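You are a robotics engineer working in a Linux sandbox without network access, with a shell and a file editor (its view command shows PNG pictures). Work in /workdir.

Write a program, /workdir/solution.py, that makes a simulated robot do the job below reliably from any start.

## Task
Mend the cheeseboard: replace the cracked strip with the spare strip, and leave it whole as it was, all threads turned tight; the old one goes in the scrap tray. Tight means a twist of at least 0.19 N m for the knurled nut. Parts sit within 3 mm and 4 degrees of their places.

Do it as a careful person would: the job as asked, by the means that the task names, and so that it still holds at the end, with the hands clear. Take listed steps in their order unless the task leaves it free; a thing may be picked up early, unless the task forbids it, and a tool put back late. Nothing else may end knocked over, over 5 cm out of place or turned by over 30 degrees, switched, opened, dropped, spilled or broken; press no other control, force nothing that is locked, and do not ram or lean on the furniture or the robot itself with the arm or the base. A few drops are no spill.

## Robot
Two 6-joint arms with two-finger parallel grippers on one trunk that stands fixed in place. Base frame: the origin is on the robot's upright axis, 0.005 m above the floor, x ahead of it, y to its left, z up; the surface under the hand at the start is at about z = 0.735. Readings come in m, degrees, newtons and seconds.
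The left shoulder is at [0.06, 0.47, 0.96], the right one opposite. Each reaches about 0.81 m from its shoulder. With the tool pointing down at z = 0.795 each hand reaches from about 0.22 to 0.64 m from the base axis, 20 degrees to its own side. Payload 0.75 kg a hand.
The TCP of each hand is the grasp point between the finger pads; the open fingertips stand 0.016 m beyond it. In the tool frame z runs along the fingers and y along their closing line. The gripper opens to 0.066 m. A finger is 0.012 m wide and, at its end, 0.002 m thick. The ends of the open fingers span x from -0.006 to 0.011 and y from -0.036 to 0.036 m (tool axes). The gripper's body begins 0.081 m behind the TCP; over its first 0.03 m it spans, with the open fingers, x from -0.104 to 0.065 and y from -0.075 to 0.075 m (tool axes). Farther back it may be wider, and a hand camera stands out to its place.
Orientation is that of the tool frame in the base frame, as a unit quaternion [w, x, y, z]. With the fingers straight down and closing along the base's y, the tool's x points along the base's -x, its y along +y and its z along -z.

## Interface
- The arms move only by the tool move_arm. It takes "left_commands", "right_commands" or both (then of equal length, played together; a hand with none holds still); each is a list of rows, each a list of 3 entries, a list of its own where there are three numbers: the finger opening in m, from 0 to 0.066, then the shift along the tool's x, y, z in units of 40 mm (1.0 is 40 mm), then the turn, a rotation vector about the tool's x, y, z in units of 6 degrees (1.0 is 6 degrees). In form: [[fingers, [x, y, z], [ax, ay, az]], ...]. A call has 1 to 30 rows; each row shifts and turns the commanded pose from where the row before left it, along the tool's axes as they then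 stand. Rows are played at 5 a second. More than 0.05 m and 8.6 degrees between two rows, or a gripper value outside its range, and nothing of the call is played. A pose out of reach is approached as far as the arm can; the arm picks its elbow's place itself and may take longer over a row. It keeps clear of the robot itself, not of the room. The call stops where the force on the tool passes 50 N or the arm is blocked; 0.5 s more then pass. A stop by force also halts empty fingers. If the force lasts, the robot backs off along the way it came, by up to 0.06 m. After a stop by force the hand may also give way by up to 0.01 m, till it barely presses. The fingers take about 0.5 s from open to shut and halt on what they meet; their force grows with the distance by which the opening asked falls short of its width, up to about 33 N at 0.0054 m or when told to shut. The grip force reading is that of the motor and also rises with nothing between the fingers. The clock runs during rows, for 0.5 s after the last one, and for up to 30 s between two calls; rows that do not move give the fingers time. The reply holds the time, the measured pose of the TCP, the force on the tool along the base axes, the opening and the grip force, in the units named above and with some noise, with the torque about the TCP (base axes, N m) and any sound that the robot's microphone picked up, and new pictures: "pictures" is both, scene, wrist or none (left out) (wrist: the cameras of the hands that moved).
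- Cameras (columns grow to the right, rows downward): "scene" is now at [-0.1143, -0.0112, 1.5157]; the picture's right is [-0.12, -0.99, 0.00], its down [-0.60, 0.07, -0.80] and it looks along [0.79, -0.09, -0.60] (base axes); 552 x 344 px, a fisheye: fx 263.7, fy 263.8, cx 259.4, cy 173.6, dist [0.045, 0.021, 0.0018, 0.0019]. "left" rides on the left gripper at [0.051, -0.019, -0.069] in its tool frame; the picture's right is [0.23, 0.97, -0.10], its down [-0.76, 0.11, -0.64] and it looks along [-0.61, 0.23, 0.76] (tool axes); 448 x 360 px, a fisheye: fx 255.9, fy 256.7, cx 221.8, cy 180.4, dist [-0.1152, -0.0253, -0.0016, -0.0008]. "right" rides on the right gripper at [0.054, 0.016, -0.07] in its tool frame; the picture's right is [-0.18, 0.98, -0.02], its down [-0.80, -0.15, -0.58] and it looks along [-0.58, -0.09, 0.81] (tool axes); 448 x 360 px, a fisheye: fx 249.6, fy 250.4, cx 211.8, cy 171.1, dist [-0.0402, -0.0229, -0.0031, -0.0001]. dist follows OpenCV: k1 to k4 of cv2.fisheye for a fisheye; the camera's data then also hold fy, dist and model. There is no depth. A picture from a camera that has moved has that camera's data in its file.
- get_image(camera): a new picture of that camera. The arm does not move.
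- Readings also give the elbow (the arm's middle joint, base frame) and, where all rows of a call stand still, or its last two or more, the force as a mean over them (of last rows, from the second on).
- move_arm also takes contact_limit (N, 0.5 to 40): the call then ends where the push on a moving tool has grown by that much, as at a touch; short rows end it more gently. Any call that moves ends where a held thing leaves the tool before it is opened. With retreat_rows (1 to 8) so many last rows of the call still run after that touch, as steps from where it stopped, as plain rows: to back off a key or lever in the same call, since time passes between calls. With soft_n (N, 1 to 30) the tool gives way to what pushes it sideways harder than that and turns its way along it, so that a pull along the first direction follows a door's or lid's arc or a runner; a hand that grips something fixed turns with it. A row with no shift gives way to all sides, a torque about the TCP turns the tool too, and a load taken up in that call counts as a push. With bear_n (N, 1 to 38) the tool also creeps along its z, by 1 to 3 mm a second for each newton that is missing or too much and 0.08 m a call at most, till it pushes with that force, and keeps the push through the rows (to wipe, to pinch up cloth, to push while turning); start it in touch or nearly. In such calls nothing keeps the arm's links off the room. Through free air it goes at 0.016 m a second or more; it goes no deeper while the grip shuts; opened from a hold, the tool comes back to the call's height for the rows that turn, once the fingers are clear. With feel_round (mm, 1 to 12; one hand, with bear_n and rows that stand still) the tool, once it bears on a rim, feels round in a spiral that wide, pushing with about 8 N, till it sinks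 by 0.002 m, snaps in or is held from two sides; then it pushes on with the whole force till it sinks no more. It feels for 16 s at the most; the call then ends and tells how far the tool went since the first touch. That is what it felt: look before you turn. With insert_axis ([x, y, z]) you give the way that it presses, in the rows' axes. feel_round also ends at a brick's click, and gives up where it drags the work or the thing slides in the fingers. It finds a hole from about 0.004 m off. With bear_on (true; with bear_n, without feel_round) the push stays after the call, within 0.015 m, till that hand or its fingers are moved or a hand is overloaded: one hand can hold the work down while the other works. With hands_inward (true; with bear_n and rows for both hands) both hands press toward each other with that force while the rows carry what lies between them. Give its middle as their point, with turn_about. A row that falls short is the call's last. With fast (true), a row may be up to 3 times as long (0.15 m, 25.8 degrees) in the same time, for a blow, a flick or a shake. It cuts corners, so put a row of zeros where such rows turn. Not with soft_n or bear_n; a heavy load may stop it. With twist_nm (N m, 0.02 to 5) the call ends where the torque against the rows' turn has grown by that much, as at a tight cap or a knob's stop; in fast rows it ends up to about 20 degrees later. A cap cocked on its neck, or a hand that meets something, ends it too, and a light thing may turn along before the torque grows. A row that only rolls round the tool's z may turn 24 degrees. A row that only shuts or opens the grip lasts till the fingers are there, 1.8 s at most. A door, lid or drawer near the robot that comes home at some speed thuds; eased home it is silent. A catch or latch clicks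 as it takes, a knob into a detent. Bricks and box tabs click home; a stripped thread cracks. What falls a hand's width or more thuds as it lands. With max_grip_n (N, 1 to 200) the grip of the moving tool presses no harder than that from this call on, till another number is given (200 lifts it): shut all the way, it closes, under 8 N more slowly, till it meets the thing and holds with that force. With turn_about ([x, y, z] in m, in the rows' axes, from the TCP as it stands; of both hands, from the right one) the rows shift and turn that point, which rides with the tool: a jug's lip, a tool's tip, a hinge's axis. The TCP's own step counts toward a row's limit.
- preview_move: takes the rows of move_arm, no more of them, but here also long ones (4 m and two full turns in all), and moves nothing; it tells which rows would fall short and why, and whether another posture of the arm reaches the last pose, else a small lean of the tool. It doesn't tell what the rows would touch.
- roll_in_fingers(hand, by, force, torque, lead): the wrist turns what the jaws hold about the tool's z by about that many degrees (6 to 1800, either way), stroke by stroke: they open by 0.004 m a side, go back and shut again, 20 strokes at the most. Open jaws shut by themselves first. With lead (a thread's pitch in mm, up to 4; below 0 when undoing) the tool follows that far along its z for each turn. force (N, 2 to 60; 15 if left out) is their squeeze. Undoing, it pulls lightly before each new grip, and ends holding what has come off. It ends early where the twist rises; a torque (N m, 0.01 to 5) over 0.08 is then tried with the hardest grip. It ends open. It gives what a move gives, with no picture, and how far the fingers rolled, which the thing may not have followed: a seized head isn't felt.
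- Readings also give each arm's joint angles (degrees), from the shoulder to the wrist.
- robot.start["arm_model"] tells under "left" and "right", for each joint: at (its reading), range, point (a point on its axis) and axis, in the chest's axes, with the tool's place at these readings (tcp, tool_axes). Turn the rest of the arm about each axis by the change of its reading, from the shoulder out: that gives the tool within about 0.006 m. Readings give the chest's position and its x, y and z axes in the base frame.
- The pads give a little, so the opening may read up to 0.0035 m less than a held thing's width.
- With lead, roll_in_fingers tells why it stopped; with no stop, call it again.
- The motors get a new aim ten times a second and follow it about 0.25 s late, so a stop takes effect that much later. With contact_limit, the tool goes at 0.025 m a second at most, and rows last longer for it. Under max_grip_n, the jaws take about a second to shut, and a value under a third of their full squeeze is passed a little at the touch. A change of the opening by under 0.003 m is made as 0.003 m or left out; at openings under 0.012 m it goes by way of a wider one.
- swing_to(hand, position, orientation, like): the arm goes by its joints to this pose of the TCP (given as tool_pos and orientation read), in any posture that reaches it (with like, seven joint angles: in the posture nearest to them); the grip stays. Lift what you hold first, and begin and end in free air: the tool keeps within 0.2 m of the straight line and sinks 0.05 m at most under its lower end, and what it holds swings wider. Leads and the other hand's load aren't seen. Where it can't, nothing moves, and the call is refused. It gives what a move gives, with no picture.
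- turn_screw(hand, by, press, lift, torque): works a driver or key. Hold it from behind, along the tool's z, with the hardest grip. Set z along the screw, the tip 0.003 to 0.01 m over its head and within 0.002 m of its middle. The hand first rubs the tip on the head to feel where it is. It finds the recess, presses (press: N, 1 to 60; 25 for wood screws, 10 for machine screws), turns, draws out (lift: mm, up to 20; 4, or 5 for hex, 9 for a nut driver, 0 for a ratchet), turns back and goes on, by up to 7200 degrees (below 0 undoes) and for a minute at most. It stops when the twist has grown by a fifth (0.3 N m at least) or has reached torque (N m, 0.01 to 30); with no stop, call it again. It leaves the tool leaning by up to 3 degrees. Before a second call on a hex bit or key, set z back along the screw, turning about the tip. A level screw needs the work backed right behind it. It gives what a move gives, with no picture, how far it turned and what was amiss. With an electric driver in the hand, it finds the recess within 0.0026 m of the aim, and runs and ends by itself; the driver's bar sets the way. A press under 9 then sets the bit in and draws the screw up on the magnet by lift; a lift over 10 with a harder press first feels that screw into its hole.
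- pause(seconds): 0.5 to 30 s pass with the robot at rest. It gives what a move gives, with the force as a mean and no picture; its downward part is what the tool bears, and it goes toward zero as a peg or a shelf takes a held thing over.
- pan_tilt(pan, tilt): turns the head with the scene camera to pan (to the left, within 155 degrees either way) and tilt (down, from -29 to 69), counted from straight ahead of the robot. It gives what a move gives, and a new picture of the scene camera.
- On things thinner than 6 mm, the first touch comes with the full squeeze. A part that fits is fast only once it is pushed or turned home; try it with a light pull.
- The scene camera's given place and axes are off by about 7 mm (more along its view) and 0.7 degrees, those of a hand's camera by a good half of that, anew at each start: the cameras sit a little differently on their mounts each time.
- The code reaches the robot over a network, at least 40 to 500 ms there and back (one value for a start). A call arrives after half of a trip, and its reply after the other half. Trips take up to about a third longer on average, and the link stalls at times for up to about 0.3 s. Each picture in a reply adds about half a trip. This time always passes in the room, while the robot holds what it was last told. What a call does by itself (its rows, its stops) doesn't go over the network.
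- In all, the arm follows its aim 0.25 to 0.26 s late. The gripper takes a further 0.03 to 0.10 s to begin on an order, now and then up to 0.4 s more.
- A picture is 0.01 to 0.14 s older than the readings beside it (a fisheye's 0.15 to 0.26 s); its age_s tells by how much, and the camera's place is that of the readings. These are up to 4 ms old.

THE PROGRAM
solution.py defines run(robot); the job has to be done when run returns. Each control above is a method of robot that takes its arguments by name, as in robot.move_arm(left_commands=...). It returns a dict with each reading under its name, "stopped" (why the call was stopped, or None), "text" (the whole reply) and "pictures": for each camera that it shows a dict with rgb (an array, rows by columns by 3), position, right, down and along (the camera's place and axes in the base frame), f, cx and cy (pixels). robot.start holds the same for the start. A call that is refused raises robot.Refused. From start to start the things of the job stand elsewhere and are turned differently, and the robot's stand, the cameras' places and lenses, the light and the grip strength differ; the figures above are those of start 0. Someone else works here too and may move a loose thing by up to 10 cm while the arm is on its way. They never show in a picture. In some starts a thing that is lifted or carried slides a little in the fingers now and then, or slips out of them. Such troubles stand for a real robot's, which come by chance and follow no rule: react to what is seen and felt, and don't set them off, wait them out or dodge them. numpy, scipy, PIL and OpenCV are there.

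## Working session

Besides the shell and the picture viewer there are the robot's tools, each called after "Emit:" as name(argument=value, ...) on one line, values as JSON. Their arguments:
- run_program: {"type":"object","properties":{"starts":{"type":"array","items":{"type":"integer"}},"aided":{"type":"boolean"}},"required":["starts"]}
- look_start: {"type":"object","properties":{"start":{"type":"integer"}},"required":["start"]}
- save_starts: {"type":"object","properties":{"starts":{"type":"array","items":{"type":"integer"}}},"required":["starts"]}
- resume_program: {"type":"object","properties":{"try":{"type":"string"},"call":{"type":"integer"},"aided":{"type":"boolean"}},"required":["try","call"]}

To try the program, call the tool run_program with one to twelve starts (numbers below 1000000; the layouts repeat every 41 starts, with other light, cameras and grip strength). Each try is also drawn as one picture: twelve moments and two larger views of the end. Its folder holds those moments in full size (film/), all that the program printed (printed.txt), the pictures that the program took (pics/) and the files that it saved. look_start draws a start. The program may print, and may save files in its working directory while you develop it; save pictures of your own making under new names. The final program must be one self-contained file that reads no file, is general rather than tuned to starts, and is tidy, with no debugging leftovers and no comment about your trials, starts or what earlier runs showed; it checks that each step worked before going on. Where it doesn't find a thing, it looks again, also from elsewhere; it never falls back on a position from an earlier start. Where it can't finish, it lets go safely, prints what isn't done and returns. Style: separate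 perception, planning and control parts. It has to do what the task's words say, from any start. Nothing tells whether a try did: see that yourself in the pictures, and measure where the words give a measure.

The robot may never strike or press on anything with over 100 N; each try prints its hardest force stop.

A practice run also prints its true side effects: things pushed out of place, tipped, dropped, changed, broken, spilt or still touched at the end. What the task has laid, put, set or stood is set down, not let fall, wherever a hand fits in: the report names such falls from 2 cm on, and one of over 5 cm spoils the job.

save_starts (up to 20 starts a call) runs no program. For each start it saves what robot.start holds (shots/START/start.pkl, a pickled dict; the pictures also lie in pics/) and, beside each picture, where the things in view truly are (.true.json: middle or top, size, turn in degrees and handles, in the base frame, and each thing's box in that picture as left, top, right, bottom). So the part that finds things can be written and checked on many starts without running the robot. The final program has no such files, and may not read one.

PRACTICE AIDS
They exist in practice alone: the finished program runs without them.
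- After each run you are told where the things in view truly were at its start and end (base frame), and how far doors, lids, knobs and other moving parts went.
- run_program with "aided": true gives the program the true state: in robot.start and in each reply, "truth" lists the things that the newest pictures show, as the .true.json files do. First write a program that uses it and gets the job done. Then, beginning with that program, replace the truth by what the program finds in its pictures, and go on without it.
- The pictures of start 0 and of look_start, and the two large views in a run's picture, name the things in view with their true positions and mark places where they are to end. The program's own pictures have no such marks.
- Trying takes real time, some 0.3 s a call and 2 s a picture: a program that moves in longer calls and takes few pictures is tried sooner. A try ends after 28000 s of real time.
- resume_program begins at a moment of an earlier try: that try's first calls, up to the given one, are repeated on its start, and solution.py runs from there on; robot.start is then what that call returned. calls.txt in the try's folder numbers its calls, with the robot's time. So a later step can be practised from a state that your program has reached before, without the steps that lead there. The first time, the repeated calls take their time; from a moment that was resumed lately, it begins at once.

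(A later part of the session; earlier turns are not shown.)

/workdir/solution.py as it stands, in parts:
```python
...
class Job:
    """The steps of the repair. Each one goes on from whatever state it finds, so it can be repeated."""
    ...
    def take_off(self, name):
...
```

View /workdir/v/m.png

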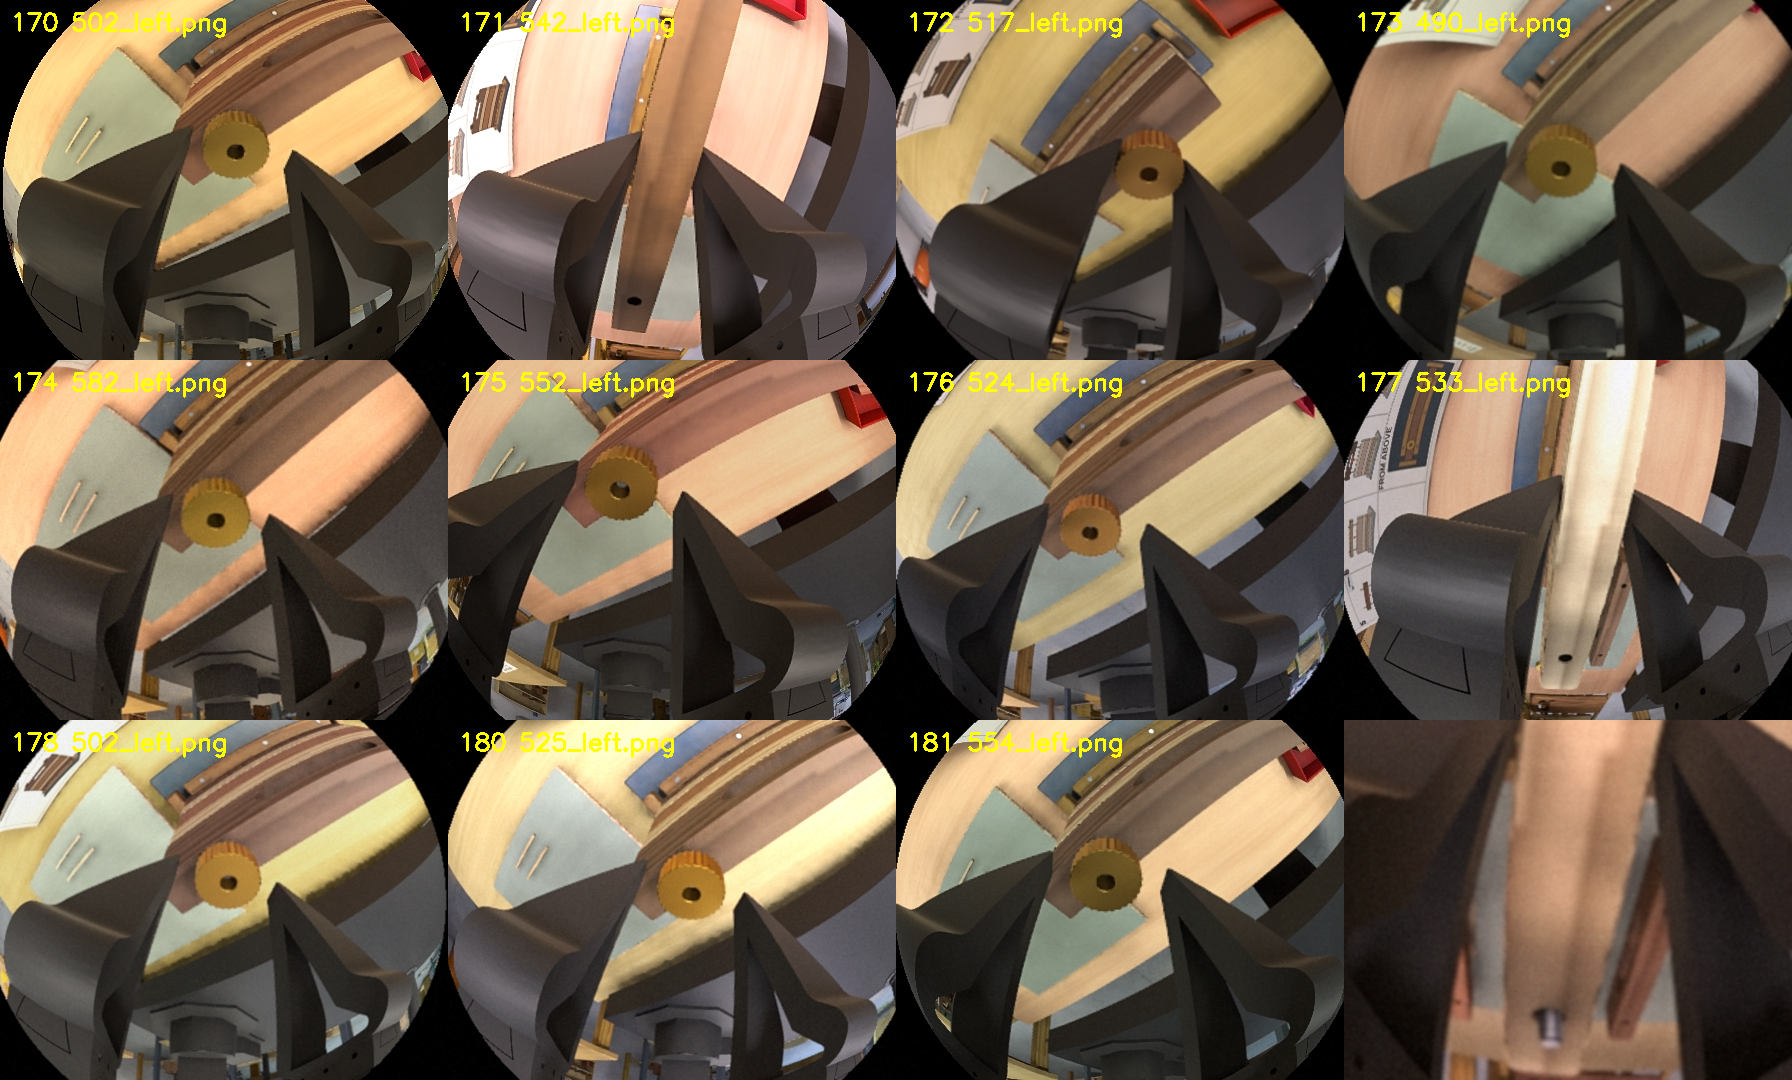

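```bash
cd /workdir && cat src/d_ctl.py; cat src/x_run.py; cat ck.sh; cat b.sh
```

```text
from c_plan import *


# ======================================================================================
# Control
# ======================================================================================

class Arm:
    """Moves one tool to true poses, making up for the friction in each joint."""

    def __init__(self, robot, world, side):
        self.robot, self.world, self.side = robot, world, side
        self.links = world.links[side]
        self.reply = robot.start
        self.command = read_pose(robot.start, side)
        self.fingers = 0.066
        self.offset = np.zeros(6)
        self.adrift = True

    @property
    def q(self):
        return self.world.q[self.side]

    @property
    def pose(self):
        return self.world.pose(self.side)

    @property
    def opening(self):
        return self.world.opening[self.side]

    @property
    def is_held_up(self):
        return self.reply[self.side + "_wrist_force"][2] > 14

    def lead(self, q, way):
        """How far the aim has to lead each joint to keep it moving one way."""
        loads = self.links.loads(q)
        sag = np.array([0, 0.09, 0.3, 0, 0.05, 0]) + np.array([0, 0.151, 0, 0.6, 0.54, 0]) * loads
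        friction = np.array([0.17, 0.47 + 0.073 * abs(loads[1]), 0.4, 0.17, 0.25, 0.17])
        return self.offset + (way * friction - sag) * DEG

    def play(self, commands, **options):
        """Send commanded poses as rows of move_arm; tell whether they ran without a stop."""
        aims = [self.command]
        for goal in commands:
            distance, angle = apart(aims[-1], goal)
            count = int(max(distance / 0.048, angle / (8.4 * DEG)) / (3 if options.get("fast") else 1)) + 1
            aims += [between(aims[-1], goal, (k + 1) / count) for k in range(count)]
        for first in range(0, len(aims) - 1, 30):
            some = aims[first:first + 31]
            steps = [inverse(a) @ b for a, b in zip(some, some[1:])]
            rows = [[float(self.fingers), (step[:3, 3] / 0.04).round(7).tolist(),
                     (rotvec(step) / (6 * DEG)).round(7).tolist()] for step in steps]
            self.reply = self.robot.move_arm(**{self.side + "_commands": rows}, **options)
            self.command = some[-1]
            self.world.read(self.reply)
            if self.reply["stopped"] or "out of reach" in self.reply["text"]:
                self.command, self.adrift = self.links.forward(self.q), True
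            if self.reply["stopped"]:
                return False
        return True

    def anchor(self):
        """Set the commanded pose afresh. Rows only add to it, and the robot shifts it at stops and touches."""
        command = self.links.forward(np.clip(self.q + self.lead(self.q, 0), self.links.LOW, self.links.HIGH))
        x, y, z, w = Rotation.from_matrix(command[:3, :3]).as_quat().tolist()
        try:
            self.reply = self.robot.swing_to(hand=self.side, position=command[:3, 3].tolist(),
                                             orientation=[w, x, y, z], like=self.reply[self.side + "_joint angles"])
        except self.robot.Refused:
            return
        self.world.read(self.reply)
        self.command, self.adrift = command, bool(self.reply["stopped"])

    def track(self, path, learn=0.7, **options):
        """Lead the joints through a list of joint readings."""
        if self.adrift:
            self.anchor()
        commands, aim, at, way = [], self.links.solve(self.command), self.q, np.zeros(6)
        for q in path:
            moving = np.abs(q - at) > 0.03 * DEG
            way = np.where(moving, np.sign(q - at), way)
            at = np.where(moving | (way * (q - at) > 0), q, at)
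            aim = np.where(way != 0, at + self.lead(q, way), aim)
            commands.append(self.links.forward(np.clip(aim, self.links.LOW, self.links.HIGH)))
        for command in commands[::-1]:
            distance, angle = apart(command, commands[-1])
            if distance > 15 * MM or angle > 0.3 * DEG:
                break
            command[:3, :3] = commands[-1][:3, :3]
        done = self.play(commands, **options)
        if done and not self.adrift and not self.is_held_up:
            self.offset = np.clip(self.offset + learn * np.abs(way) * (at - self.q), -2.5 * DEG, 2.5 * DEG)
        return done

    def move(self, *goals, step=0.025, **options):
        return self.track(plan_line(self.world, self.side, self.pose, goals, step), **options)

    def hop(self, goal, learn):
        target, *above = (self.world.joints_for(self.side, shift(z=z * MM) @ goal) for z in (0, 12, 8, 5, 2.5))
        way = np.where(target - above[0] > -0.05 * DEG, 1, -1)
        self.track([above[0] - 0.4 * DEG * way] * 2 + [above[0] - 0.15 * DEG * way, *above, target], learn)

    def slide(self, *steps, **options):
        return self.play([shift(*step) @ self.command for step in steps], **options)

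    def grip(self, opening, **options):
        self.fingers = opening
        self.play([self.command], **options)
from e_job import *
import sys, pickle, traceback, copy, base64, zlib, time
np.set_printoptions(precision=2,suppress=True,linewidth=220)
CHECK=None
OUT=[]
def say(*a): OUT.append(' '.join(f'{x:.2f}' if isinstance(x,float) else str(x) for x in a))
def v6(T): return np.r_[T[:3,3]*1000,rotvec(T)/DEG]
class Rec:
    def __init__(s,robot):
        s._r=robot; s.start=robot.start; s.Refused=robot.Refused; s.log=[('start',{},robot.start)]; s.base=0
    @property
    def n(s): return s.base+len(s.log)-1
    def __getattr__(s,n):
        def f(**k):
            r=getattr(s._r,n)(**k); s.log.append((n,k,r))
            if r.get('stopped'): say('   STOP',s.n,r['stopped'])
            ex=[l for l in r['text'].split('\n') if not l.startswith(('left_','right_','chest','head','clock','taken','left joints allow','right joints allow','stop'))]
            if any(ex): say('   TEXT',s.n,ex)
            return r
        return f
def overlay(W,pic,k=2):
    im=cv2.resize(pic.rgb[...,::-1],None,fx=k,fy=k,interpolation=cv2.INTER_CUBIC)
    o=W.outline(pic,W.known) if W.known else {}
    for j,(n,rows) in enumerate(o.items()):
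        if len(rows):
            for u in W.drawn(pic,{n:rows})[1]: cv2.circle(im,tuple(int(round(a*16)) for a in (u+.5)*k-.5),16,[(0,255,0),(255,255,0),(255,0,255),(0,255,255)][j%4],-1,cv2.LINE_AA,4)
    return im
TN={'cradle':'board cradle','board':'rod strip','cracked':'cracked strip','spare':'spare strip','maple':'maple board strip','handle':'handle strip','near nut':'knurled nut','far nut':'knurled nut','mat':'repair parts board','tray':'scrap tray'}
def true_of(W,r,name):
    c=[t for t in r.get('truth') or [] if t['name']==TN[name] and 'centre' in t]
    p=W.pose(name)[:3,3]
    return min(c,key=lambda t:np.linalg.norm(p-t['centre'])) if c else None
def note(self,*a):
    r=self.reply; s=self.side; say(self.robot.n,*a,'| F',r[s+'_wrist_force'],r[s+'_ft_torque'],'w',round(r[s+'_grip_width']*1000,1))
Hand.note=note
_take=World.take_in; CUR=[None]
def take_in(W,p,held,target=None):
    R=CUR[0]; r=R.log[-1][2]; n=R.n; t0=time.process_time()
    try: return _take(W,p,held,target)
    finally:
        dt=time.process_time()-t0
        sup=[(k,W.support(p,k)) for k in W.known if W.things[k].parent not in('board','cradle')]
        say(n,'t',round(r['clock']),f'look{p.camera[0]} {dt:.1f}s',target or '',' '.join(f'{k[:6]}:{v:.2f}' for k,v in sup if v==v),'| hold %s'%v6(inverse(W.pose(held))@W.pose(p.camera)@shift(*PINCH)@turn(x=np.pi)) if held else '')
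        ex=[]
        for k in W.things:
            t=true_of(W,r,k)
            if t and k in HEIGHT:
                d=(W.middle(k)-t['centre'])/MM
                if np.abs(d).max()>9 or t['tilt']>1 or k==held: ex.append(f"{k} d{d.round()} tilt{t['tilt']} yaw{t['yaw']}")
        if ex: say('      truth',*ex)
        cv2.imwrite(f'o{n:03d}.jpg',overlay(W,p))
World.take_in=take_in
_find=World.find
def find(W,p,name,*a_,**k):
    a=W.middle(name); sc,T=_find(W,p,name,*a_,**k); V=T or W
    cv2.imwrite(f'o{CUR[0].n:03d}.jpg',overlay(V,p))
    say('   find',p.camera,name,bool(T),'moved',((V.middle(name)-a)/MM).round(),'yaw %.0f face %d'%(V.place(name)[1]/DEG,V.face(name)),'support %.2f'%V.support(p,name) if T else '','scale %.3f'%V.scale); return sc,T
World.find=find
import builtins
def print(*a):
    say('PRINT',*a); builtins.print(*a)
    if str(a[0]).startswith('Trying'): say(' '.join(f'{x.name}:{x.lineno}' for x in traceback.extract_tb(sys.exc_info()[2])))
EV=[]; DEPTH_=[0]
def _rec(cls,name,args):
    f=getattr(cls,name)
    def g(s,*a,**k):
        if not DEPTH_[0] and CUR[0] is not None: EV.append((CUR[0].n,name,args(s,*a,**k)))
        DEPTH_[0]+=1
        try: return f(s,*a,**k)
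        finally: DEPTH_[0]-=1
    setattr(cls,name,g)
_rec(World,'take_in',lambda s,p,h,t=None:(p.camera,h,t)); _rec(World,'search',lambda s,p,t,n:(p.camera,None,t)); _rec(World,'spot',lambda s,p,n:()); _rec(World,'lay',lambda s,n,*a:(n,)); _rec(World,'lose',lambda s,n,*a:(n,))
_rec(World,'put_on_rods',lambda s,n,rise=None:(n,None if rise is None else rise-s.off_seat(n)[2])); _rec(Hand,'take_over',lambda s,n:(n,s.side))
def state(J):
    W=J.world
    return dict(W={k:v for k,v in W.__dict__.items() if k not in('things','links')},things={k:{a:b for a,b in t.__dict__.items() if a!='solids'} for k,t in W.things.items()},
      arms=[{k:v for k,v in a.__dict__.items() if k not in('robot','world','links','reply')} for a in (J.left,J.right)],J={k:v for k,v in J.__dict__.items() if k not in('robot','world','left','right')},n=J.robot.n)
def restore(J,S):
    W=J.world; W.__dict__.update(S['W']); W.upset=W.__dict__.pop('fallen',W.upset); J.__dict__.update(S['J']); J.robot.base=S['n']
    for k,d in S['things'].items(): W.things[k]=Thing(k,d['parent'],d['anchor'],d['local']); W.things[k].__dict__.update(d)
    for a,d in zip((J.left,J.right),S['arms']): a.__dict__.update(d)
def experiment(J,i): return False
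def run(robot):
    R=CUR[0]=Rec(robot)
    if CHECK: R.start={**R.start,**pickle.loads(zlib.decompress(base64.b64decode(START0)))}
    J=Job(R); first=0; checks={}
    try:
        if CHECK:
            first,S=pickle.loads(zlib.decompress(base64.b64decode(CHECK))); restore(J,S)
        for i,(f,*a) in enumerate(J.steps()):
            if i<first: continue
            checks[i]=pickle.dumps((i,state(J))); say('=== step',i,f.__name__,*a,'call',R.n,'t',R.log[-1][2].get('clock'))
            if experiment(J,i): break
            J.attempt(f,*a)
        else: J.withdraw()
        print('end',R.n)
    except Exception: say(traceback.format_exc()); print('step',i,traceback.format_exc().split('\n')[-2])
    finally:
        pickle.dump(R.log,open('log.pkl','wb')); pickle.dump(EV,open('events.pkl','wb')); pickle.dump(checks,open('checks.pkl','wb')); open('out.txt','w').write('\n'.join(OUT)+'\n')
World.dbg=lambda W,f,y,s,T,n:say('   face',f,round(y/DEG),np.array(s),'tilt',round(np.arccos(T.pose(n)[2,2])/DEG),(T.middle(n)/MM).round())
#!/bin/bash
# ck.sh RUN step : write src/x_ck.py with the job's state at that step
python3 -c "
import pickle,zlib,base64
c=pickle.load(open('/workdir/runs/$1/checks.pkl','rb'))[$2]; print('call',pickle.loads(c)[1]['n'])
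s=pickle.load(open('/workdir/runs/028_start118/log.pkl','rb'))[0][2]
s={k:s[k] for k in('arm_model','chest position','pictures')}
for p in s['pictures'].values(): p['rgb']=p['rgb'][:30,:30]*0
z=lambda b:base64.b64encode(zlib.compress(b)).decode()
open('/workdir/src/x_ck.py','w').write('CHECK=%r\nSTART0=%r\n'%(z(c),z(pickle.dumps(s))))"
#!/bin/bash
cd /workdir; ./mk.sh a_geo.py b_see.py c_plan.py d_ctl.py e_job.py x_run.py "$@"
```

```bash
cd /workdir && cat > src/x_stop.py <<'E'
Job.TRIES=1
def experiment(J,i):
    if i==4:
        J.take_off('maple')
        return True
E
./b.sh x_stop.py && tail -8 solution.py; grep -n "^class \|^def \|    def " src/b_see.py | cut -c1-150
```

```text
    finally:
        pickle.dump(R.log,open('log.pkl','wb')); pickle.dump(EV,open('events.pkl','wb')); pickle.dump(checks,open('checks.pkl','wb')); open('out.txt','w').write('\n'.join(OUT)+'\n')
World.dbg=lambda W,f,y,s,T,n:say('   face',f,round(y/DEG),np.array(s),'tilt',round(np.arccos(T.pose(n)[2,2])/DEG),(T.middle(n)/MM).round())
Job.TRIES=1
def experiment(J,i):
    if i==4:
        J.take_off('maple')
        return True
28:def segment(a, b, count):
34:def circle(x, z, radius, count):
39:class Block:
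42:    def __init__(self, low, high, step=4 * MM):
53:    def edges(self, eye):
56:    def hides(self, eye, points):
63:class Basin(Block):
66:    def edges(self, eye):
69:    def hides(self, eye, points):
76:class Drum:
79:    def __init__(self, x, radius, low, high, count):
83:    def edges(self, eye):
92:    def hides(self, eye, points):
103:class Marks:
106:    def __init__(self, *lines):
109:    def edges(self, eye):
112:    def hides(self, eye, points):
116:class Slot(Marks):
119:    def __init__(self):
126:    def edges(self, eye):
130:def slab(half_x, half_y, low, high, step=4 * MM):
134:def shape_of(name):
156:def bounds_of(name):
164:def size_of(name, face=0):
169:def lying(name, face, scale):
183:def finger_corners(opening):
187:def finger_edges(opening):
196:def sample(image, uv):
202:def doubled(normal):
207:def balanced(normal):
214:class Picture:
217:    def __init__(self, camera, data):
230:    def project(self, points):
237:    def shows(self, uv):
240:    def rays(self):
249:    def covered_by(self, solids):
257:    def mask_fingers(self, tool_in_camera, opening):
268:    def likeness(self, name, bench):
282:    def gleam(self, centres, radius):
291:    def edge_field(self):
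297:    def warps(self, uv, normal):
303:    def edges_near(self, uv, normal, reach):
320:def spread(xy=0.0, z=0.0, tilt=0.0, yaw=0.0):
325:class Thing:
328:    def __init__(self, name, parent, anchor, local):
333:class Filter:
342:    def __init__(self, start):
361:    def __getitem__(self, name):
365:    def scale(self):
368:    def assume(self, name, mean, sd):
379:    def loosen(self, name, sd):
383:    def fade(self, name, kept, sd):
390:    def tie_fingertips(self, side):
400:    def put(self, name, parent, local, sd, anchor=(0, 0, 0)):
405:    def group(self, name):
411:    def known(self):
415:    def fork(self):
421:    def adopt(self, other):
424:    def read(self, reply):
429:    def tool_at(self, side, q):
435:    def joints_for(self, side, T):
441:    def pose(self, name):
453:    def sized(self, name):
456:    def blocks_of(self, name):
464:    def twists(self, name):
474:    def outline(self, picture, names):
502:    def drawn(self, picture, outline):
515:    def slopes(self, picture, outline):
532:    def root(self):
537:    def rough_fit(self, picture, outline, root, wide):
564:    def fit(self, picture, outline_of, wide=True):
591:    def fit_fingers(self, picture):
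596:        def outline_of():
601:    def admit(self, picture):
611:    def fade_wobble(self, side):
618:    def observe(self, picture, names=None, wide=True):
622:    def support(self, picture, name, least=25):
632:class World(Filter):
641:    def __init__(self, start):
650:    def seat(self, name):
653:    def off_seat(self, name):
656:    def middle(self, name):
659:    def distance(self, name, point):
663:    def face(self, name):
666:    def place(self, name):
670:    def is_over(self, name, points):
674:    def ground(self, point):
678:    def is_fitted(self, name):
681:    def loose_parts(self):
684:    def overlap(self, name):
688:    def lay(self, name, point, yaw, face, sd):
696:    def put_on_rods(self, name, rise=0.0):
700:    def lose(self, name, last=None):
705:    def miss(self, name):
710:    def is_on_rods(self, name, margin):
715:    def drop(self, name):
722:    def is_buried(self, name):
731:    def is_bare(self, picture, name):
744:    def is_false(self, picture, name):
748:    def template(self, name, eye):
759:    def colour_map(self, picture, name):
768:    def candidates(self, picture, name, face, tiles):
797:    def guesses(self, picture, name, tiles):
814:    def find_nut(self, picture, name, needed):
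834:    def find(self, picture, name, tiles, needed):
847:    def spot(self, picture, needed):
865:    def doubt_neighbours(self, picture, name):
875:    def search(self, picture, name, needed):
887:    def needs_close_look(self, name):
891:    def try_face(self, name, sights, face, yaw, lean=0.0):
911:    def tell_face(self, name, sights):
927:    def drift(self):
937:    def jog_board(self):
941:    def likeliest(self, picture, held):
955:    def rise_under_pull(self, picture, name):
963:    def is_borne_out(self, picture, name, needed):
975:    def take_in(self, picture, held, targets=None):
```

Emit:
run_program(starts=[179], aided=true)

```text
start 179: the program ran to its end; ended at 507 s after 213 calls; force stops 0; side effects: striped high is still touched; picture: runs/047_start179/film.png
truly, at the start (base frame, m): rod strip middle [0.411, 0.137, 0.854], turned -94.0 degrees; padauk board strip middle [0.411, 0.137, 0.793], turned -94.0 degrees; maple board strip middle [0.411, 0.137, 0.814], turned -94.0 degrees; spare strip middle [0.497, 0.426, 0.77], turned -94.0 degrees; maple board strip middle [0.411, 0.137, 0.883], turned -94.0 degrees; handle strip middle [0.411, 0.137, 0.92], turned -94.0 degrees; knurled nut middle [0.417, 0.215, 0.951], turned -94.0 degrees; knurled nut middle [0.405, 0.058, 0.951], turned -94.0 degrees; cracked strip middle [0.411, 0.137, 0.849], turned -94.0 degrees; scrap tray top [0.312, -0.188, 0.743], turned -94.0 degrees; scrap tray middle [0.312, -0.188, 0.76], turned -94.0 degrees; board cradle middle [0.411, 0.137, 0.757], turned -94.0 degrees; repair parts board middle [0.402, 0.433, 0.747], turned -94.0 degrees
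truly, at the end (base frame, m): rod strip middle [0.411, 0.137, 0.854], turned -94.0 degrees; padauk board strip middle [0.411, 0.137, 0.793], turned -94.0 degrees; maple board strip middle [0.411, 0.137, 0.814], turned -94.0 degrees; spare strip middle [0.497, 0.426, 0.77], turned -94.0 degrees; maple board strip middle [0.411, 0.135, 0.98], turned -94.0 degrees; handle strip middle [0.334, 0.41, 0.772], turned -94.0 degrees; knurled nut middle [0.438, 0.549, 0.756], turned 11.0 degrees; knurled nut middle [0.395, 0.554, 0.756], turned 157.0 degrees; cracked strip middle [0.411, 0.137, 0.849], turned -94.0 degrees; scrap tray top [0.312, -0.188, 0.743], turned -94.0 degrees; board cradle middle [0.411, 0.137, 0.757], turned -94.0 degrees; leaflet middle [0.691, 0.172, 0.872], turned -92.0 degrees; scrap tray middle [0.312, -0.188, 0.76], turned -94.0 degrees; repair parts board middle [0.402, 0.433, 0.747], turned -94.0 degrees
end 213
```

```bash
cd /workdir && tail -14 runs/047_start179/out.txt | cut -c1-260; sed -n 150,204p runs/046_start179/calls.txt | tr '\n' ';' | sed 's/ s move_arm//g'; echo; sed -n 185,213p runs/047_start179/calls.txt | tr '\n' ';' | sed 's/ s move_arm//g'; ls runs/047_start179/pics | grep png | tail -12 | tr '\n' ' '
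```

```text
=== step 3 set_aside handle call 184 t 444.10
187 t 452 lookl 0.1s ('cradle',) tray:0.71 cradle:0.49 spare:0.61 mat:0.43 near n:0.43 far nu:0.25 
189 t 456 lookl 0.1s  cradle:0.48 spare:0.55 mat:0.42 
194 t 467 lookl 0.7s  tray:0.70 cradle:0.67 handle:0.63 | hold [  4.19   0.09 -11.17   0.04 -11.36   0.18]
      truth handle d[ 0. -1. -1.] tilt0 yaw-94.0
197 t 476 lookl 0.3s  spare:0.72 handle:0.79 | hold [  4.5    0.08 -11.36  -0.04 -11.56   0.18]
      truth handle d[ 0. -1. -1.] tilt0 yaw-94.0
204 t 487 lookl 0.2s  spare:0.78 mat:0.47 handle:0.74 far nu:0.85 
=== step 4 set_aside maple call 204 t 486.60
207 t 493 lookl 0.1s ('cradle',) tray:0.70 cradle:0.57 spare:0.59 mat:0.42 handle:0.59 near n:0.28 far nu:0.17 
209 t 498 lookl 0.1s  cradle:0.67 spare:0.61 handle:0.58 
213 t 507 lookl 0.4s  tray:0.68 cradle:0.66 maple:0.62 handle:0.57 | hold [  3.27   0.   -13.47  -0.19 -12.2    0.02]
      truth maple d[-0. -1. -2.] tilt0 yaw-94.0
PRINT end 213
150 375.8 s swing_to;151 381.5;152 382.4;153 384.9;154 385.9;155 391.7;156 392.9;157 393.8;158 394.7;159 395.6;160 397.1;161 398.1;162 399.0 s swing_to;163 404.7;164 405.6;165 408.2;166 410.7;167 413.0;168 414.1;169 419.8;170 421.1;171 421.9;172 423.4;173 424.6 s swing_to;174 431.2;175 432.1;176 435.4;177 436.6;178 437.5;179 438.4;180 439.5;181 441.9;182 442.8;183 443.9 s swing_to;184 449.9;185 450.8;186 454.0;187 455.0;188 457.5;189 458.6;190 462.2;191 463.1;192 464.7 s swing_to;193 471.1;194 472.0;195 475.0;196 476.4;197 477.3;198 478.2;199 479.2;200 481.7;201 482.6;202 483.8 s swing_to;203 488.6;204 489.5;
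185 445.2 s swing_to;186 451.2;187 452.1;188 455.3;189 456.2;190 458.8;191 461.1;192 462.2;193 465.9;194 466.7;195 468.7 s swing_to;196 475.1;197 476.1;198 479.2;199 480.5;200 481.4;201 482.2;202 483.3;203 485.8;204 486.6;205 488.0 s swing_to;206 492.6;207 493.4;208 496.8;209 497.7;210 500.2;211 501.3;212 506.0;213 506.8;206_left.png 208_left.png 212_left.png 220_left.png 223_left.png 225_left.png 231_left.png 234_left.png 241_left.png 245_left.png 247_left.png 251_left.png 
```

```bash
cd /workdir && sed -n 1,27p src/b_see.py; sed -n 130,182p src/b_see.py; sed -n 318,747p src/b_see.py
```

```text
from a_geo import *


# ======================================================================================
# Perception: shapes. All of them share one scale factor, which is estimated.
# ======================================================================================

LENGTH, THICKNESS = 220 * MM, 22 * MM
HEIGHT = {"cracked": 40 * MM, "spare": 40 * MM, "maple": 26 * MM, "handle": 44 * MM,
          "near nut": 15 * MM, "far nut": 15 * MM}
NUTS = "near nut", "far nut"
ROD_X, ROD_TOP, ROD_RADIUS = 75 * MM, 204.5 * MM, 3 * MM
NUT_RADIUS, PITCH, THREAD = 12.5 * MM, 1.04 * MM, 6.5 * MM
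TIGHT = 0.19
MAT_HALF, MAT_TOP = 140 * MM, 9 * MM
TRAY_HALF, TRAY_RIM = (135 * MM, 60 * MM), 40 * MM
# The least and the greatest distance of the leaflet's foot behind the board.
LEAFLET = 0.13, 0.19
LEVEL = {"board": 194 * MM, "tray": 4 * MM, "cradle": 13 * MM, "mat": MAT_TOP, "bench": 0.0}
# The middle of each part's top in the whole board, whose x runs from the near to the far rod.
SEAT = {"cracked": (0, 0, 124 * MM), "spare": (0, 0, 124 * MM), "maple": (0, 0, 150 * MM),
        "handle": (0, 0, 194 * MM), "near nut": (-ROD_X, 0, 209 * MM), "far nut": (ROD_X, 0, 209 * MM)}
# The ways in which a part can rest: upright, rolled over by quarter turns, or on its end.
FACES = [turn(x=k * np.pi / 2) for k in range(4)] + [turn(y=np.pi / 2)]
ON_END = 4


def slab(half_x, half_y, low, high, step=4 * MM):
    return Block((-half_x, -half_y, low), (half_x, half_y, high), step)


def shape_of(name):
    """The solids of a thing. Loose parts have their origin on top, the rest on the bench."""
    if name in NUTS:
        return [Drum(0, NUT_RADIUS, -11 * MM, 0, 36), Drum(0, 7.2 * MM, -15 * MM, -11 * MM, 20),
                Marks(*(circle(0, z, 3.25 * MM, 12) for z in (0, -15 * MM)))]
    if name in HEIGHT:
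        bores = Marks(*(circle(x, z, 3.9 * MM, 12) for x in (-ROD_X, ROD_X) for z in (0, -HEIGHT[name])))
        return [slab(LENGTH / 2, THICKNESS / 2, -HEIGHT[name], 0), bores] + [Slot()] * (name == "handle")
    if name == "board":
        levels = np.array([14, 44, 58, 84]) * MM
        return ([slab(LENGTH / 2, THICKNESS / 2, a, b, 6 * MM) for a, b in zip(levels, levels[1:])]
                + [Drum(x, ROD_RADIUS, levels[-1], ROD_TOP - MM, 10) for x in (-ROD_X, ROD_X)])
    if name == "cradle":
        rails = (((-100, 12, 14), (100, 27.3, 32)), ((-100, -27.3, 14), (100, -12, 32)),
                 ((111, -26.3, 14), (124, 26.3, 33)), ((-124, -26.3, 14), (-111, 26.3, 33)))
        return ([slab(130.5 * MM, 58.3 * MM, 2 * MM, 11.5 * MM, 6 * MM)]
                + [Block(np.array(a) * MM, np.array(b) * MM, 12 * MM) for a, b in rails])
    if name == "mat":
        return [slab(MAT_HALF, MAT_HALF, 0, MAT_TOP, 10 * MM)]
    return [Basin(*bounds_of(name), 5 * MM)]


def bounds_of(name):
    """Two corners of a box round a thing."""
    x, y, z = {"board": (LENGTH / 2, THICKNESS / 2, ROD_TOP), "cradle": (131 * MM, 59 * MM, LEVEL["cradle"]),
               "mat": (MAT_HALF, MAT_HALF, MAT_TOP), "tray": (*TRAY_HALF, TRAY_RIM)
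               }.get(name, (NUT_RADIUS, NUT_RADIUS, 0) if name in NUTS else (LENGTH / 2, THICKNESS / 2, 0))
    return np.array([(-x, -y, -HEIGHT.get(name, 0)), (x, y, z)])


def size_of(name, face=0):
    """Length, width and height of a part that rests on some face."""
    return np.abs(FACES[face][:3, :3]) @ np.ptp(bounds_of(name), axis=0)


def lying(name, face, scale):
    """The pose of a resting thing over the point of the ground under its middle."""
    if name not in HEIGHT:
        return np.eye(4)
    return shift(z=size_of(name, face)[2] * scale / 2) @ FACES[face] @ shift(z=HEIGHT[name] * scale / 2)


# Corners of a finger and its slide in the tool's frame, with y counted from half the opening.
FINGER = np.array([[0.8, -0.1, 16], [10.2, -0.1, 16], [10.2, 2.5, 16], [18.6, 19.9, -25], [-23, 6.4, -50],
                   [22, 27, -42], [24, 60, -50], [24, 60, -85], [-28, 8, -85], [-28, 8, -64],
                   [26, 6, -50]]) * MM
OWN_BASE = Block((-0.3, -0.7, 0.74), (0.165, 0.7, 0.835), 1.0)


# ======================================================================================

def spread(xy=0.0, z=0.0, tilt=0.0, yaw=0.0):
    """Standard deviations of a pose, from millimetres and degrees."""
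    return np.array([xy * MM, xy * MM, z * MM, tilt * DEG, tilt * DEG, yaw * DEG]) + 1e-7


class Thing:
    """A rigid thing. It hangs from a parent frame by a scaled anchor and a fixed pose."""

    def __init__(self, name, parent, anchor, local):
        self.solids = shape_of(name)
        self.parent, self.anchor, self.local = parent, np.array(anchor, float), local


class Filter:
    """A Kalman filter over the things' poses and the errors of the arms and cameras.

    Each picture is taken in by drawing the things' edges onto the edges found in it.
    """

    WOBBLE = spread(0.7, 0.7, 0.13, 0.1)
    EDGE_NOISE, SHARED_NOISE = 0.8, 0.5

    def __init__(self, start):
        self.mean, self.cov, self.index = np.zeros(0), np.zeros((0, 0)), {}
        self.things, self.links, self.mount, self.q, self.q_seen, self.opening = {}, {}, {}, {}, {}, {}
        self.lost = set()
        self.assume("scale", [1], [0.05])
        self.assume("bench", [0.74], [0.008])
        self.assume("scene lens", np.zeros(6), spread(6, 10, 0.7, 0.7))
        for side in ("left", "right"):
            self.links[side] = Linkage(start, side)
            self.mount[side] = inverse(read_pose(start, side)) @ Picture(side, start["pictures"][side]).stated
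            self.assume(side + " zero", np.zeros(6), np.array([1.5, 1, 1.2, 2.7, 2.5, 2]) * DEG)
            self.assume(side + " sag", np.zeros(6), np.array([1e-4, 0.05, 0.12, 0.4, 0.4, 1e-4]) * DEG)
            self.assume(side + " tool", (-2 * MM, 0, 0), np.full(3, 0.3 * MM))
            self.assume(side + " wobble", np.zeros(6), self.WOBBLE)
            self.assume(side + " lens", np.zeros(6), spread(2.5, 6, 0.3, 0.3))
            self.tie_fingertips(side)
        self.read(start)
        self.q_seen = dict(self.q)

    def __getitem__(self, name):
        return self.mean[self.index[name]]

    @property
    def scale(self):
        return self["scale"][0]

    def assume(self, name, mean, sd):
        """Set a block of the state afresh."""
        if name not in self.index:
            self.index[name] = len(self.mean) + np.arange(len(mean))
            self.mean = np.pad(self.mean, (0, len(mean)))
            self.cov = np.pad(self.cov, (0, len(mean)))
        i = self.index[name]
        self.mean[i] = mean
        self.cov[i] = self.cov[:, i] = 0
        self.loosen(name, sd)

    def loosen(self, name, sd):
        i = self.index[name]
        self.cov[i, i] += np.square(sd)

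    def fade(self, name, kept, sd):
        """Keep a share of what is known of a block of the state, and draw the rest anew."""
        share = np.ones(len(self.mean))
        share[self.index[name]] = kept
        self.mean, self.cov = self.mean * share, self.cov * np.outer(share, share)
        self.loosen(name, sd * np.sqrt(1 - kept ** 2))

    def tie_fingertips(self, side):
        """Whatever the errors of an arm's joints, its fingertips are within millimetres of where they are read."""
        links = self.links[side]
        point = np.array([0.38, links.shoulder[1] / 2, 0.85])
        self.q[side] = links.solve(shift(*point) @ turn(y=np.pi))
        twists = self.twists(side)
        slope = twists[:3] + np.cross(twists[3:].T, point).T
        shared = slope @ self.cov
        self.cov = self.cov - shared.T @ np.linalg.solve(shared @ slope.T + np.eye(3) * (4 * MM) ** 2, shared)

    def put(self, name, parent, local, sd, anchor=(0, 0, 0)):
        self.things[name] = Thing(name, parent, anchor, local)
        self.assume(name, np.zeros(6), sd)
        self.lost.discard(name)

    def group(self, name):
        """A thing and all that rides on it."""
        return [name] + [rider for other, thing in self.things.items() if thing.parent == name
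                         for rider in self.group(other)]

    @property
    def known(self):
        missing = {rider for name in self.lost for rider in self.group(name)}
        return [name for name in self.things if name not in missing]

    def fork(self):
        """A copy on which a guess can be tried."""
        other = copy.copy(self)
        other.__dict__ = {key: copy.copy(value) for key, value in vars(self).items()}
        return other

    def adopt(self, other):
        vars(self).update(vars(other))

    def read(self, reply):
        for side, links in self.links.items():
            self.q[side] = links.solve(read_pose(reply, side))
            self.opening[side] = reply[side + "_grip_width"]

    def tool_at(self, side, q):
        """Where the tool truly is when its joints read q."""
        links = self.links[side]
        true = links.forward(q + self[side + " zero"] + self[side + " sag"] * links.loads(q))
        return true @ shift(*self[side + " tool"]) @ nudge(self[side + " wobble"])

    def joints_for(self, side, T):
        """The joint readings at which the tool truly is at T."""
        links = self.links[side]
        q = links.solve(T @ inverse(shift(*self[side + " tool"]) @ nudge(self[side + " wobble"]))) - self[side + " zero"]
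        return q - self[side + " sag"] * links.loads(q - self[side + " sag"] * links.loads(q))

    def pose(self, name):
        if name == "bench":
            return shift(z=self["bench"][0])
        if name in self.links:
            return self.tool_at(name, self.q[name])
        if name.endswith("lens"):
            camera = name.split()[0]
            holder = self.pose(camera) if camera in self.links else np.eye(4)
            return holder @ self.mount[camera] @ nudge(self[name])
        thing = self.things[name]
        return self.pose(thing.parent) @ shift(*thing.anchor * self.scale) @ thing.local @ nudge(self[name])

    def sized(self, name):
        return self.pose(name) @ np.diag([self.scale] * 3 + [1])

    def blocks_of(self, name):
        if name in self.links:
            return [name + part for part in (" zero", " sag", " tool", " wobble")]
        if name in self.things:
            return [name, "scale"] + self.blocks_of(self.things[name].parent)
        camera = name.split()[0]
        return [name] + (self.blocks_of(camera) if camera in self.links else [])

    def twists(self, name):
        """How a frame moves with each entry of the state, as twists in the base frame."""
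        out, back = np.zeros((6, len(self.mean))), inverse(self.pose(name))
        for i in np.unique(np.concatenate([self.index[b] for b in self.blocks_of(name)])):
            self.mean[i] += 1e-6
            D = self.pose(name) @ back
            self.mean[i] -= 1e-6
            out[:, i] = np.array([*D[:3, 3], D[2, 1], D[0, 2], D[1, 0]]) / 1e-6
        return out

    def outline(self, picture, names):
        """For each named thing, those of its edge points that the picture can show unmixed."""
        lens = self.pose(picture.camera + " lens")
        things = {name: self.things[name] for name in self.known}
        frames = {name: inverse(lens) @ self.sized(name) for name in things}
        backs = {name: np.linalg.inv(T) for name, T in frames.items()}
        edges = [np.vstack([s.edges(backs[name][:3, 3]) for s in thing.solids])
                 for name, thing in things.items()]
        owner = np.repeat(list(things), [len(e) for e in edges])
        points = np.vstack([apply(T, e[:, :3]) for T, e in zip(frames.values(), edges)])
        ways = unit(np.vstack([e[:, 3:] @ T[:3, :3].T for T, e in zip(frames.values(), edges)]))
        uv = picture.project(points)
        slant = np.linalg.norm(np.cross(ways, unit(points)), axis=1)
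        keep = np.flatnonzero(picture.shows(uv) & (points[:, 2] > 0.01) & (slant > 0.25))
        for name, thing in things.items():
            for solid in thing.solids:
                keep = keep[~solid.hides(backs[name][:3, 3], apply(backs[name], points[keep]))]
        points, ways, uv = points[keep], ways[keep], uv[keep]
        along = unit(picture.project(points + 1e-4 * ways) - uv)
        i, j = cKDTree(uv).query_pairs(7, output_type="ndarray").T
        gap = uv[j] - uv[i]
        mixed = ((np.abs(gap[:, 0] * along[i, 1] - gap[:, 1] * along[i, 0]) < 2.2)
                 & (np.abs((along[i] * along[j]).sum(1)) > 0.9)
                 & (np.linalg.norm(np.cross(points[j] - points[i], ways[i]), axis=1) > 13 * MM))
        keep = np.delete(keep, np.r_[i[mixed], j[mixed]])
        rows = np.vstack(edges)
        return {name: rows[keep[owner[keep] == name]] for name in names}

    def drawn(self, picture, outline):
        """Base frame points, pixel places and pixel normals of an outline."""
        back = inverse(self.pose(picture.camera + " lens"))
        points, ways = [], []
        for name, rows in outline.items():
            T = self.pose(name)
            points.append(apply(T, rows[:, :3] * (self.scale if name in self.things else 1)))
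            ways.append(rows[:, 3:] @ T[:3, :3].T)
        points, ways = np.vstack(points), np.vstack(ways)
        uv = picture.project(apply(back, points))
        along = unit(picture.project(apply(back, points + 1e-4 * ways)) - uv)
        return points, uv, along[:, ::-1] * (-1, 1)

    def slopes(self, picture, outline):
        """How each outline point moves in the picture with each entry of the state."""
        lens = picture.camera + " lens"
        back, lens_twists = inverse(self.pose(lens)), self.twists(lens)
        points, uv, _ = self.drawn(picture, outline)
        per_metre = np.stack([picture.project(apply(back, points + 1e-6 * e)) - uv for e in np.eye(3)], 2) / 1e-6
        per_twist = np.concatenate([per_metre, np.cross(points[:, None], per_metre)], 2)
        out, first = [], 0
        for name, rows in outline.items():
            own = slice(first, first + len(rows))
            first += len(rows)
            out.append(per_twist[own] @ (self.twists(name) - lens_twists))
            if name in self.things:
                growth = rows[:, :3] @ self.pose(name)[:3, :3].T
                out[-1][:, :, self.index["scale"][0]] += (per_metre[own] * growth[:, None]).sum(2)
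        return np.vstack(out)

    def root(self):
        """A matrix that turns unit normal draws into likely errors of the state."""
        values, vectors = np.linalg.eigh(self.cov)
        return (vectors * np.sqrt(np.maximum(values, 0)))[:, values > 1e-13]

    def rough_fit(self, picture, outline, root, wide):
        """Search the likely errors at random for the one that lays the outline on most edges."""
        _, uv, normal = self.drawn(picture, outline)
        moves = self.slopes(picture, outline) @ root
        some = slice(None, None, max(1, len(uv) // 160))
        uv, normal, moves = uv[some], normal[some], moves[some]
        _, sizes, modes = np.linalg.svd(np.einsum("nk,nkm->nm", normal, moves), full_matrices=False)
        sizes = sizes / np.sqrt(len(uv))
        if sizes[0] < 1.5:
            return np.zeros(root.shape[1])
        modes, sizes = modes[sizes > 0.5], sizes[sizes > 0.5]
        moves = (moves @ modes.T).reshape(-1, len(modes))
        wanted = doubled(normal).ravel()
        field = picture.edge_field()
        fields = [cv2.GaussianBlur(field, (0, 0), b) * b for b in np.geomspace(np.clip(sizes[0] / 3, 1, 4), 1, 9)]
        random, results = np.random.default_rng(0), []
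        for wide in (False, True, True, True) if wide else (False,):
            middle, cov = np.zeros(len(modes)), np.diag(np.where(wide, 1.5, np.minimum(1.5, (2 / sizes) ** 2)))
            for blurred in fields if wide else fields[-4:]:
                draws = random.multivariate_normal(middle, cov, 700)
                found = sample(blurred, uv + (draws @ moves.T).reshape(len(draws), -1, 2))
                score = found.reshape(len(draws), -1) @ wanted / len(uv) - 0.003 * (draws ** 2).sum(1)
                best = draws[np.argsort(-score)[:30]]
                middle, cov = best.mean(0), np.atleast_2d(np.cov(best.T)) * 1.4
            results.append((score.max(), middle))
        return max(results, key=lambda r: r[0])[1] @ modes

    def fit(self, picture, outline_of, wide=True):
        """Update the state from one picture."""
        prior, root = self.mean.copy(), self.root()
        outline = outline_of()
        if sum(map(len, outline.values())) < 10:
            return
        error, count = self.rough_fit(picture, outline, root, wide), root.shape[1]
        for gates in ((4, 4, 3, 3, 2, 2), (2, 1.5, 1.5, 1.2, 1.2)):
            self.mean = prior + root @ error
            outline = max(outline_of(), outline, key=lambda o: sum(map(len, o.values())) >= 10)
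            _, uv, normal = self.drawn(picture, outline)
            slope = np.einsum("nk,nkm->nm", normal, self.slopes(picture, outline)) @ root
            slope = np.hstack([slope, self.SHARED_NOISE * picture.warps(uv, normal)])
            offsets, sizes = picture.edges_near(uv, normal, 2 * gates[0])
            origin = error = np.pad(error, (0, slope.shape[1] - count))
            rows = np.arange(len(uv))
            for gate in gates:
                miss = offsets - (slope @ (error - origin))[:, None]
                choice = (np.sqrt(sizes) * np.exp(-0.5 * (miss / gate) ** 2)).argmax(1)
                miss, size = miss[rows, choice], sizes[rows, choice]
                weight = size ** 2 / (size ** 2 + 100) / (1 + (miss / (0.6 * gate)) ** 2) ** 2 / self.EDGE_NOISE ** 2
                stiffness = slope.T * weight @ slope + np.eye(len(error))
                error = error + np.linalg.solve(stiffness, slope.T * weight @ miss - error)
            error = error[:count]
        self.mean = prior + root @ error
        self.cov = root @ np.linalg.inv(stiffness)[:count, :count] @ root.T

    def fit_fingers(self, picture):
        """Find how a hand's camera sits from the outline of its own fingers."""
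        side = picture.camera
        rows = finger_edges(self.opening[side])

        def outline_of():
            return {side: rows[picture.shows(self.drawn(picture, {side: rows})[1])]}

        self.fit(picture, outline_of)

    def admit(self, picture):
        """Make a new picture ready for use."""
        camera = picture.camera
        if camera in self.links:
            self.fade_wobble(camera)
            picture.mask_fingers(inverse(self.pose(camera + " lens")) @ self.pose(camera), self.opening[camera])
        else:
            self.mount[camera] = picture.stated
        picture.usable[picture.covered_by([(self.pose(camera + " lens"), OWN_BASE)])] = 0

    def fade_wobble(self, side):
        """An arm's unexplained error is renewed as the arm travels."""
        kept = np.exp(-np.linalg.norm(self.q[side] - self.q_seen[side]) / 1.0 - 0.01)
        self.fade(side + " wobble", kept, self.WOBBLE)
        self.loosen(side + " zero", np.full(6, 0.05 * DEG) * np.sqrt(1 - kept ** 2))
        self.q_seen[side] = self.q[side]

    def observe(self, picture, names=None, wide=True):
        if self.known:
            self.fit(picture, lambda: self.outline(picture, names or self.known), wide)

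    def support(self, picture, name, least=25):
        """How well a picture bears out the edges of a thing and its riders, up to one; nan if too few are in view."""
        outline = self.outline(picture, self.group(name))
        if sum(map(len, outline.values())) < least:
            return np.nan
        _, uv, normal = self.drawn(picture, outline)
        found = sample(picture.edge_field(), uv[:, None] + np.array([-0.7, 0, 0.7])[:, None] * normal[:, None])
        return (found.mean(1) * balanced(normal)).sum()


class World(Filter):
    """The bench with the things of the job, and the search for those whose place isn't known."""

    LOOSE = "tray", "cradle", "spare", "mat"
    TILE = 0.16
    SLIDE = np.array([0.3 * MM, 0.05 * MM, 1 * MM, 0.15 * DEG, 1 * DEG, 0.2 * DEG])
    PLAY, LEAN = spread(0.8, 0.2, 0.02, 0.35), np.array([0, 0, 0, 0.5 * DEG, 0, 0])
    SURE, FAIR, LEAST, POOR = 0.48, 0.4, 0.34, 0.22

    def __init__(self, start):
        super().__init__(start)
        for name in self.LOOSE:
            self.put(name, "bench", turn(z=-np.pi / 2), spread())
        self.put("board", "cradle", np.eye(4), spread(0.3, 0.2, 0.05, 0.1))
        for name in ("cracked", "maple", "handle", "near nut", "far nut"):
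            self.put(name, "board", np.eye(4), spread(0.2, 0.5 if name in NUTS else 0.2, 0, 0.1), SEAT[name])
        self.lost, self.upset, self.trusted, self.mistaken = set(self.LOOSE), set(), set(), []

    def seat(self, name):
        return self.pose("board") @ shift(*np.array(SEAT[name]) * self.scale)

    def off_seat(self, name):
        return (inverse(self.seat(name)) @ self.pose(name))[:3, 3]

    def middle(self, name):
        return apply(self.pose(name), bounds_of(name).mean(0) * self.scale)

    def distance(self, name, point):
        """The level distance from a thing's middle to a point."""
        return np.linalg.norm((self.middle(name) - point)[:2])

    def face(self, name):
        return int(np.argmax(np.array(FACES)[:, 2, :3] @ self.pose(name)[2, :3]))

    def place(self, name):
        face = self.face(name)
        return self.middle(name), heading(self.pose(name) @ FACES[face].T), face

    def is_over(self, name, points):
        return name == "bench" or np.all(
            np.abs(apply(inverse(self.pose(name)), points)[..., :2]) < bounds_of(name)[1, :2] * self.scale, axis=-1)

    def ground(self, point):
        """What lies under a point."""
        return next(name for name in LEVEL if self.is_over(name, point))

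    def is_fitted(self, name):
        return self.things[name].parent == "board"

    def loose_parts(self):
        return [name for name in HEIGHT if self.things[name].parent == "bench"]

    def overlap(self, name):
        """How far a part has to rise from its seat to leave the rods."""
        return (ROD_TOP - SEAT[name][2] + HEIGHT[name]) * self.scale

    def lay(self, name, point, yaw, face, sd):
        """Note that a thing rests with its middle over a point. Its x axis is taken to point rightward."""
        level = LEVEL[self.ground(point)] if name in HEIGHT else 0.0
        if np.sin(yaw) > 0 and face != ON_END:
            yaw, face = yaw + np.pi, -face % 4
        self.put(name, "bench", shift(*point[:2]) @ turn(z=yaw) @ lying(name, face, self.scale),
                 (sd.reshape(2, 3) @ np.abs(FACES[face][:3, :3])).ravel(), (0, 0, level))

    def put_on_rods(self, name, rise=0.0):
        sd = spread(0.1, 0.5) if name in NUTS else spread(0.6, 0.3, 0.05, 0.4)
        self.put(name, "board", shift(z=np.clip(rise, 0, THREAD * self.scale)), sd, SEAT[name])

    def lose(self, name, last=None):
        """Note that all that is known of a thing is roughly where it was."""
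        self.lay(name, *(last or self).place(name), spread(15, 0, 0, 4))
        self.lost.add(name)

    def miss(self, name):
        """Note that a thing is not where it was left. A part may then also have toppled."""
        self.lose(name)
        self.upset |= HEIGHT.keys() & {name}

    def is_on_rods(self, name, margin):
        """Whether a part is in line with the rods and at most that far above their ends."""
        x, y, z = self.off_seat(name)
        return np.hypot(x, y) < 8 * MM and z < self.overlap(name) + margin

    def drop(self, name):
        """Note that a part has left the fingers. One that the rods still guide falls back into its seat."""
        if self.is_on_rods(name, -2 * MM):
            self.put_on_rods(name, self.off_seat(name)[2] * (name in NUTS))
        else:
            self.miss(name)

    def is_buried(self, name):
        """Whether a part's place runs through another thing."""
        low, high = bounds_of(name)
        core = apply(self.sized(name), Block(low + 5 * MM, high - 5 * MM).lines[:, :3])
        others = [] if self.is_fitted(name) else set(self.known) - {name, "mat", "tray"}
        inside = {other: apply(np.linalg.inv(self.sized(other)), core) for other in others}
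        return any(solid.hides(points + 0.1 * MM, points).any()
                   for other, points in inside.items() for solid in self.things[other].solids)

    def is_bare(self, picture, name):
        """Whether a picture shows the colour of the mat where a part should be."""
        low, high = bounds_of(name)
        back = inverse(self.pose(picture.camera + " lens"))
        part = picture.project(apply(back @ self.sized(name), Block(low + 5 * MM, high - 5 * MM).lines[:, :3]))
        mat = picture.project(apply(back @ self.sized("mat"), np.mgrid[-13:14, -13:14, 1:2].reshape(3, -1).T * 10 * MM))
        part, mat = (sample(picture.smooth + 3, uv)[picture.shows(uv)] for uv in (part, mat))
        if self.ground(self.middle(name)) != "mat" or len(mat) < 100 or not len(part):
            return False
        warmth = mat[:, 0] / mat[:, 1]
        usual = np.median(mat[warmth <= np.median(warmth)], axis=0)
        return np.mean((unit(part) @ unit(usual) > np.cos(3 * DEG)) & (part[:, 1] < 1.3 * usual[1])) > 0.35

    def is_false(self, picture, name):
        """Whether a part cannot be where its edges seem to be."""
        return name in HEIGHT and (self.is_buried(name) or self.is_bare(picture, name))
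```

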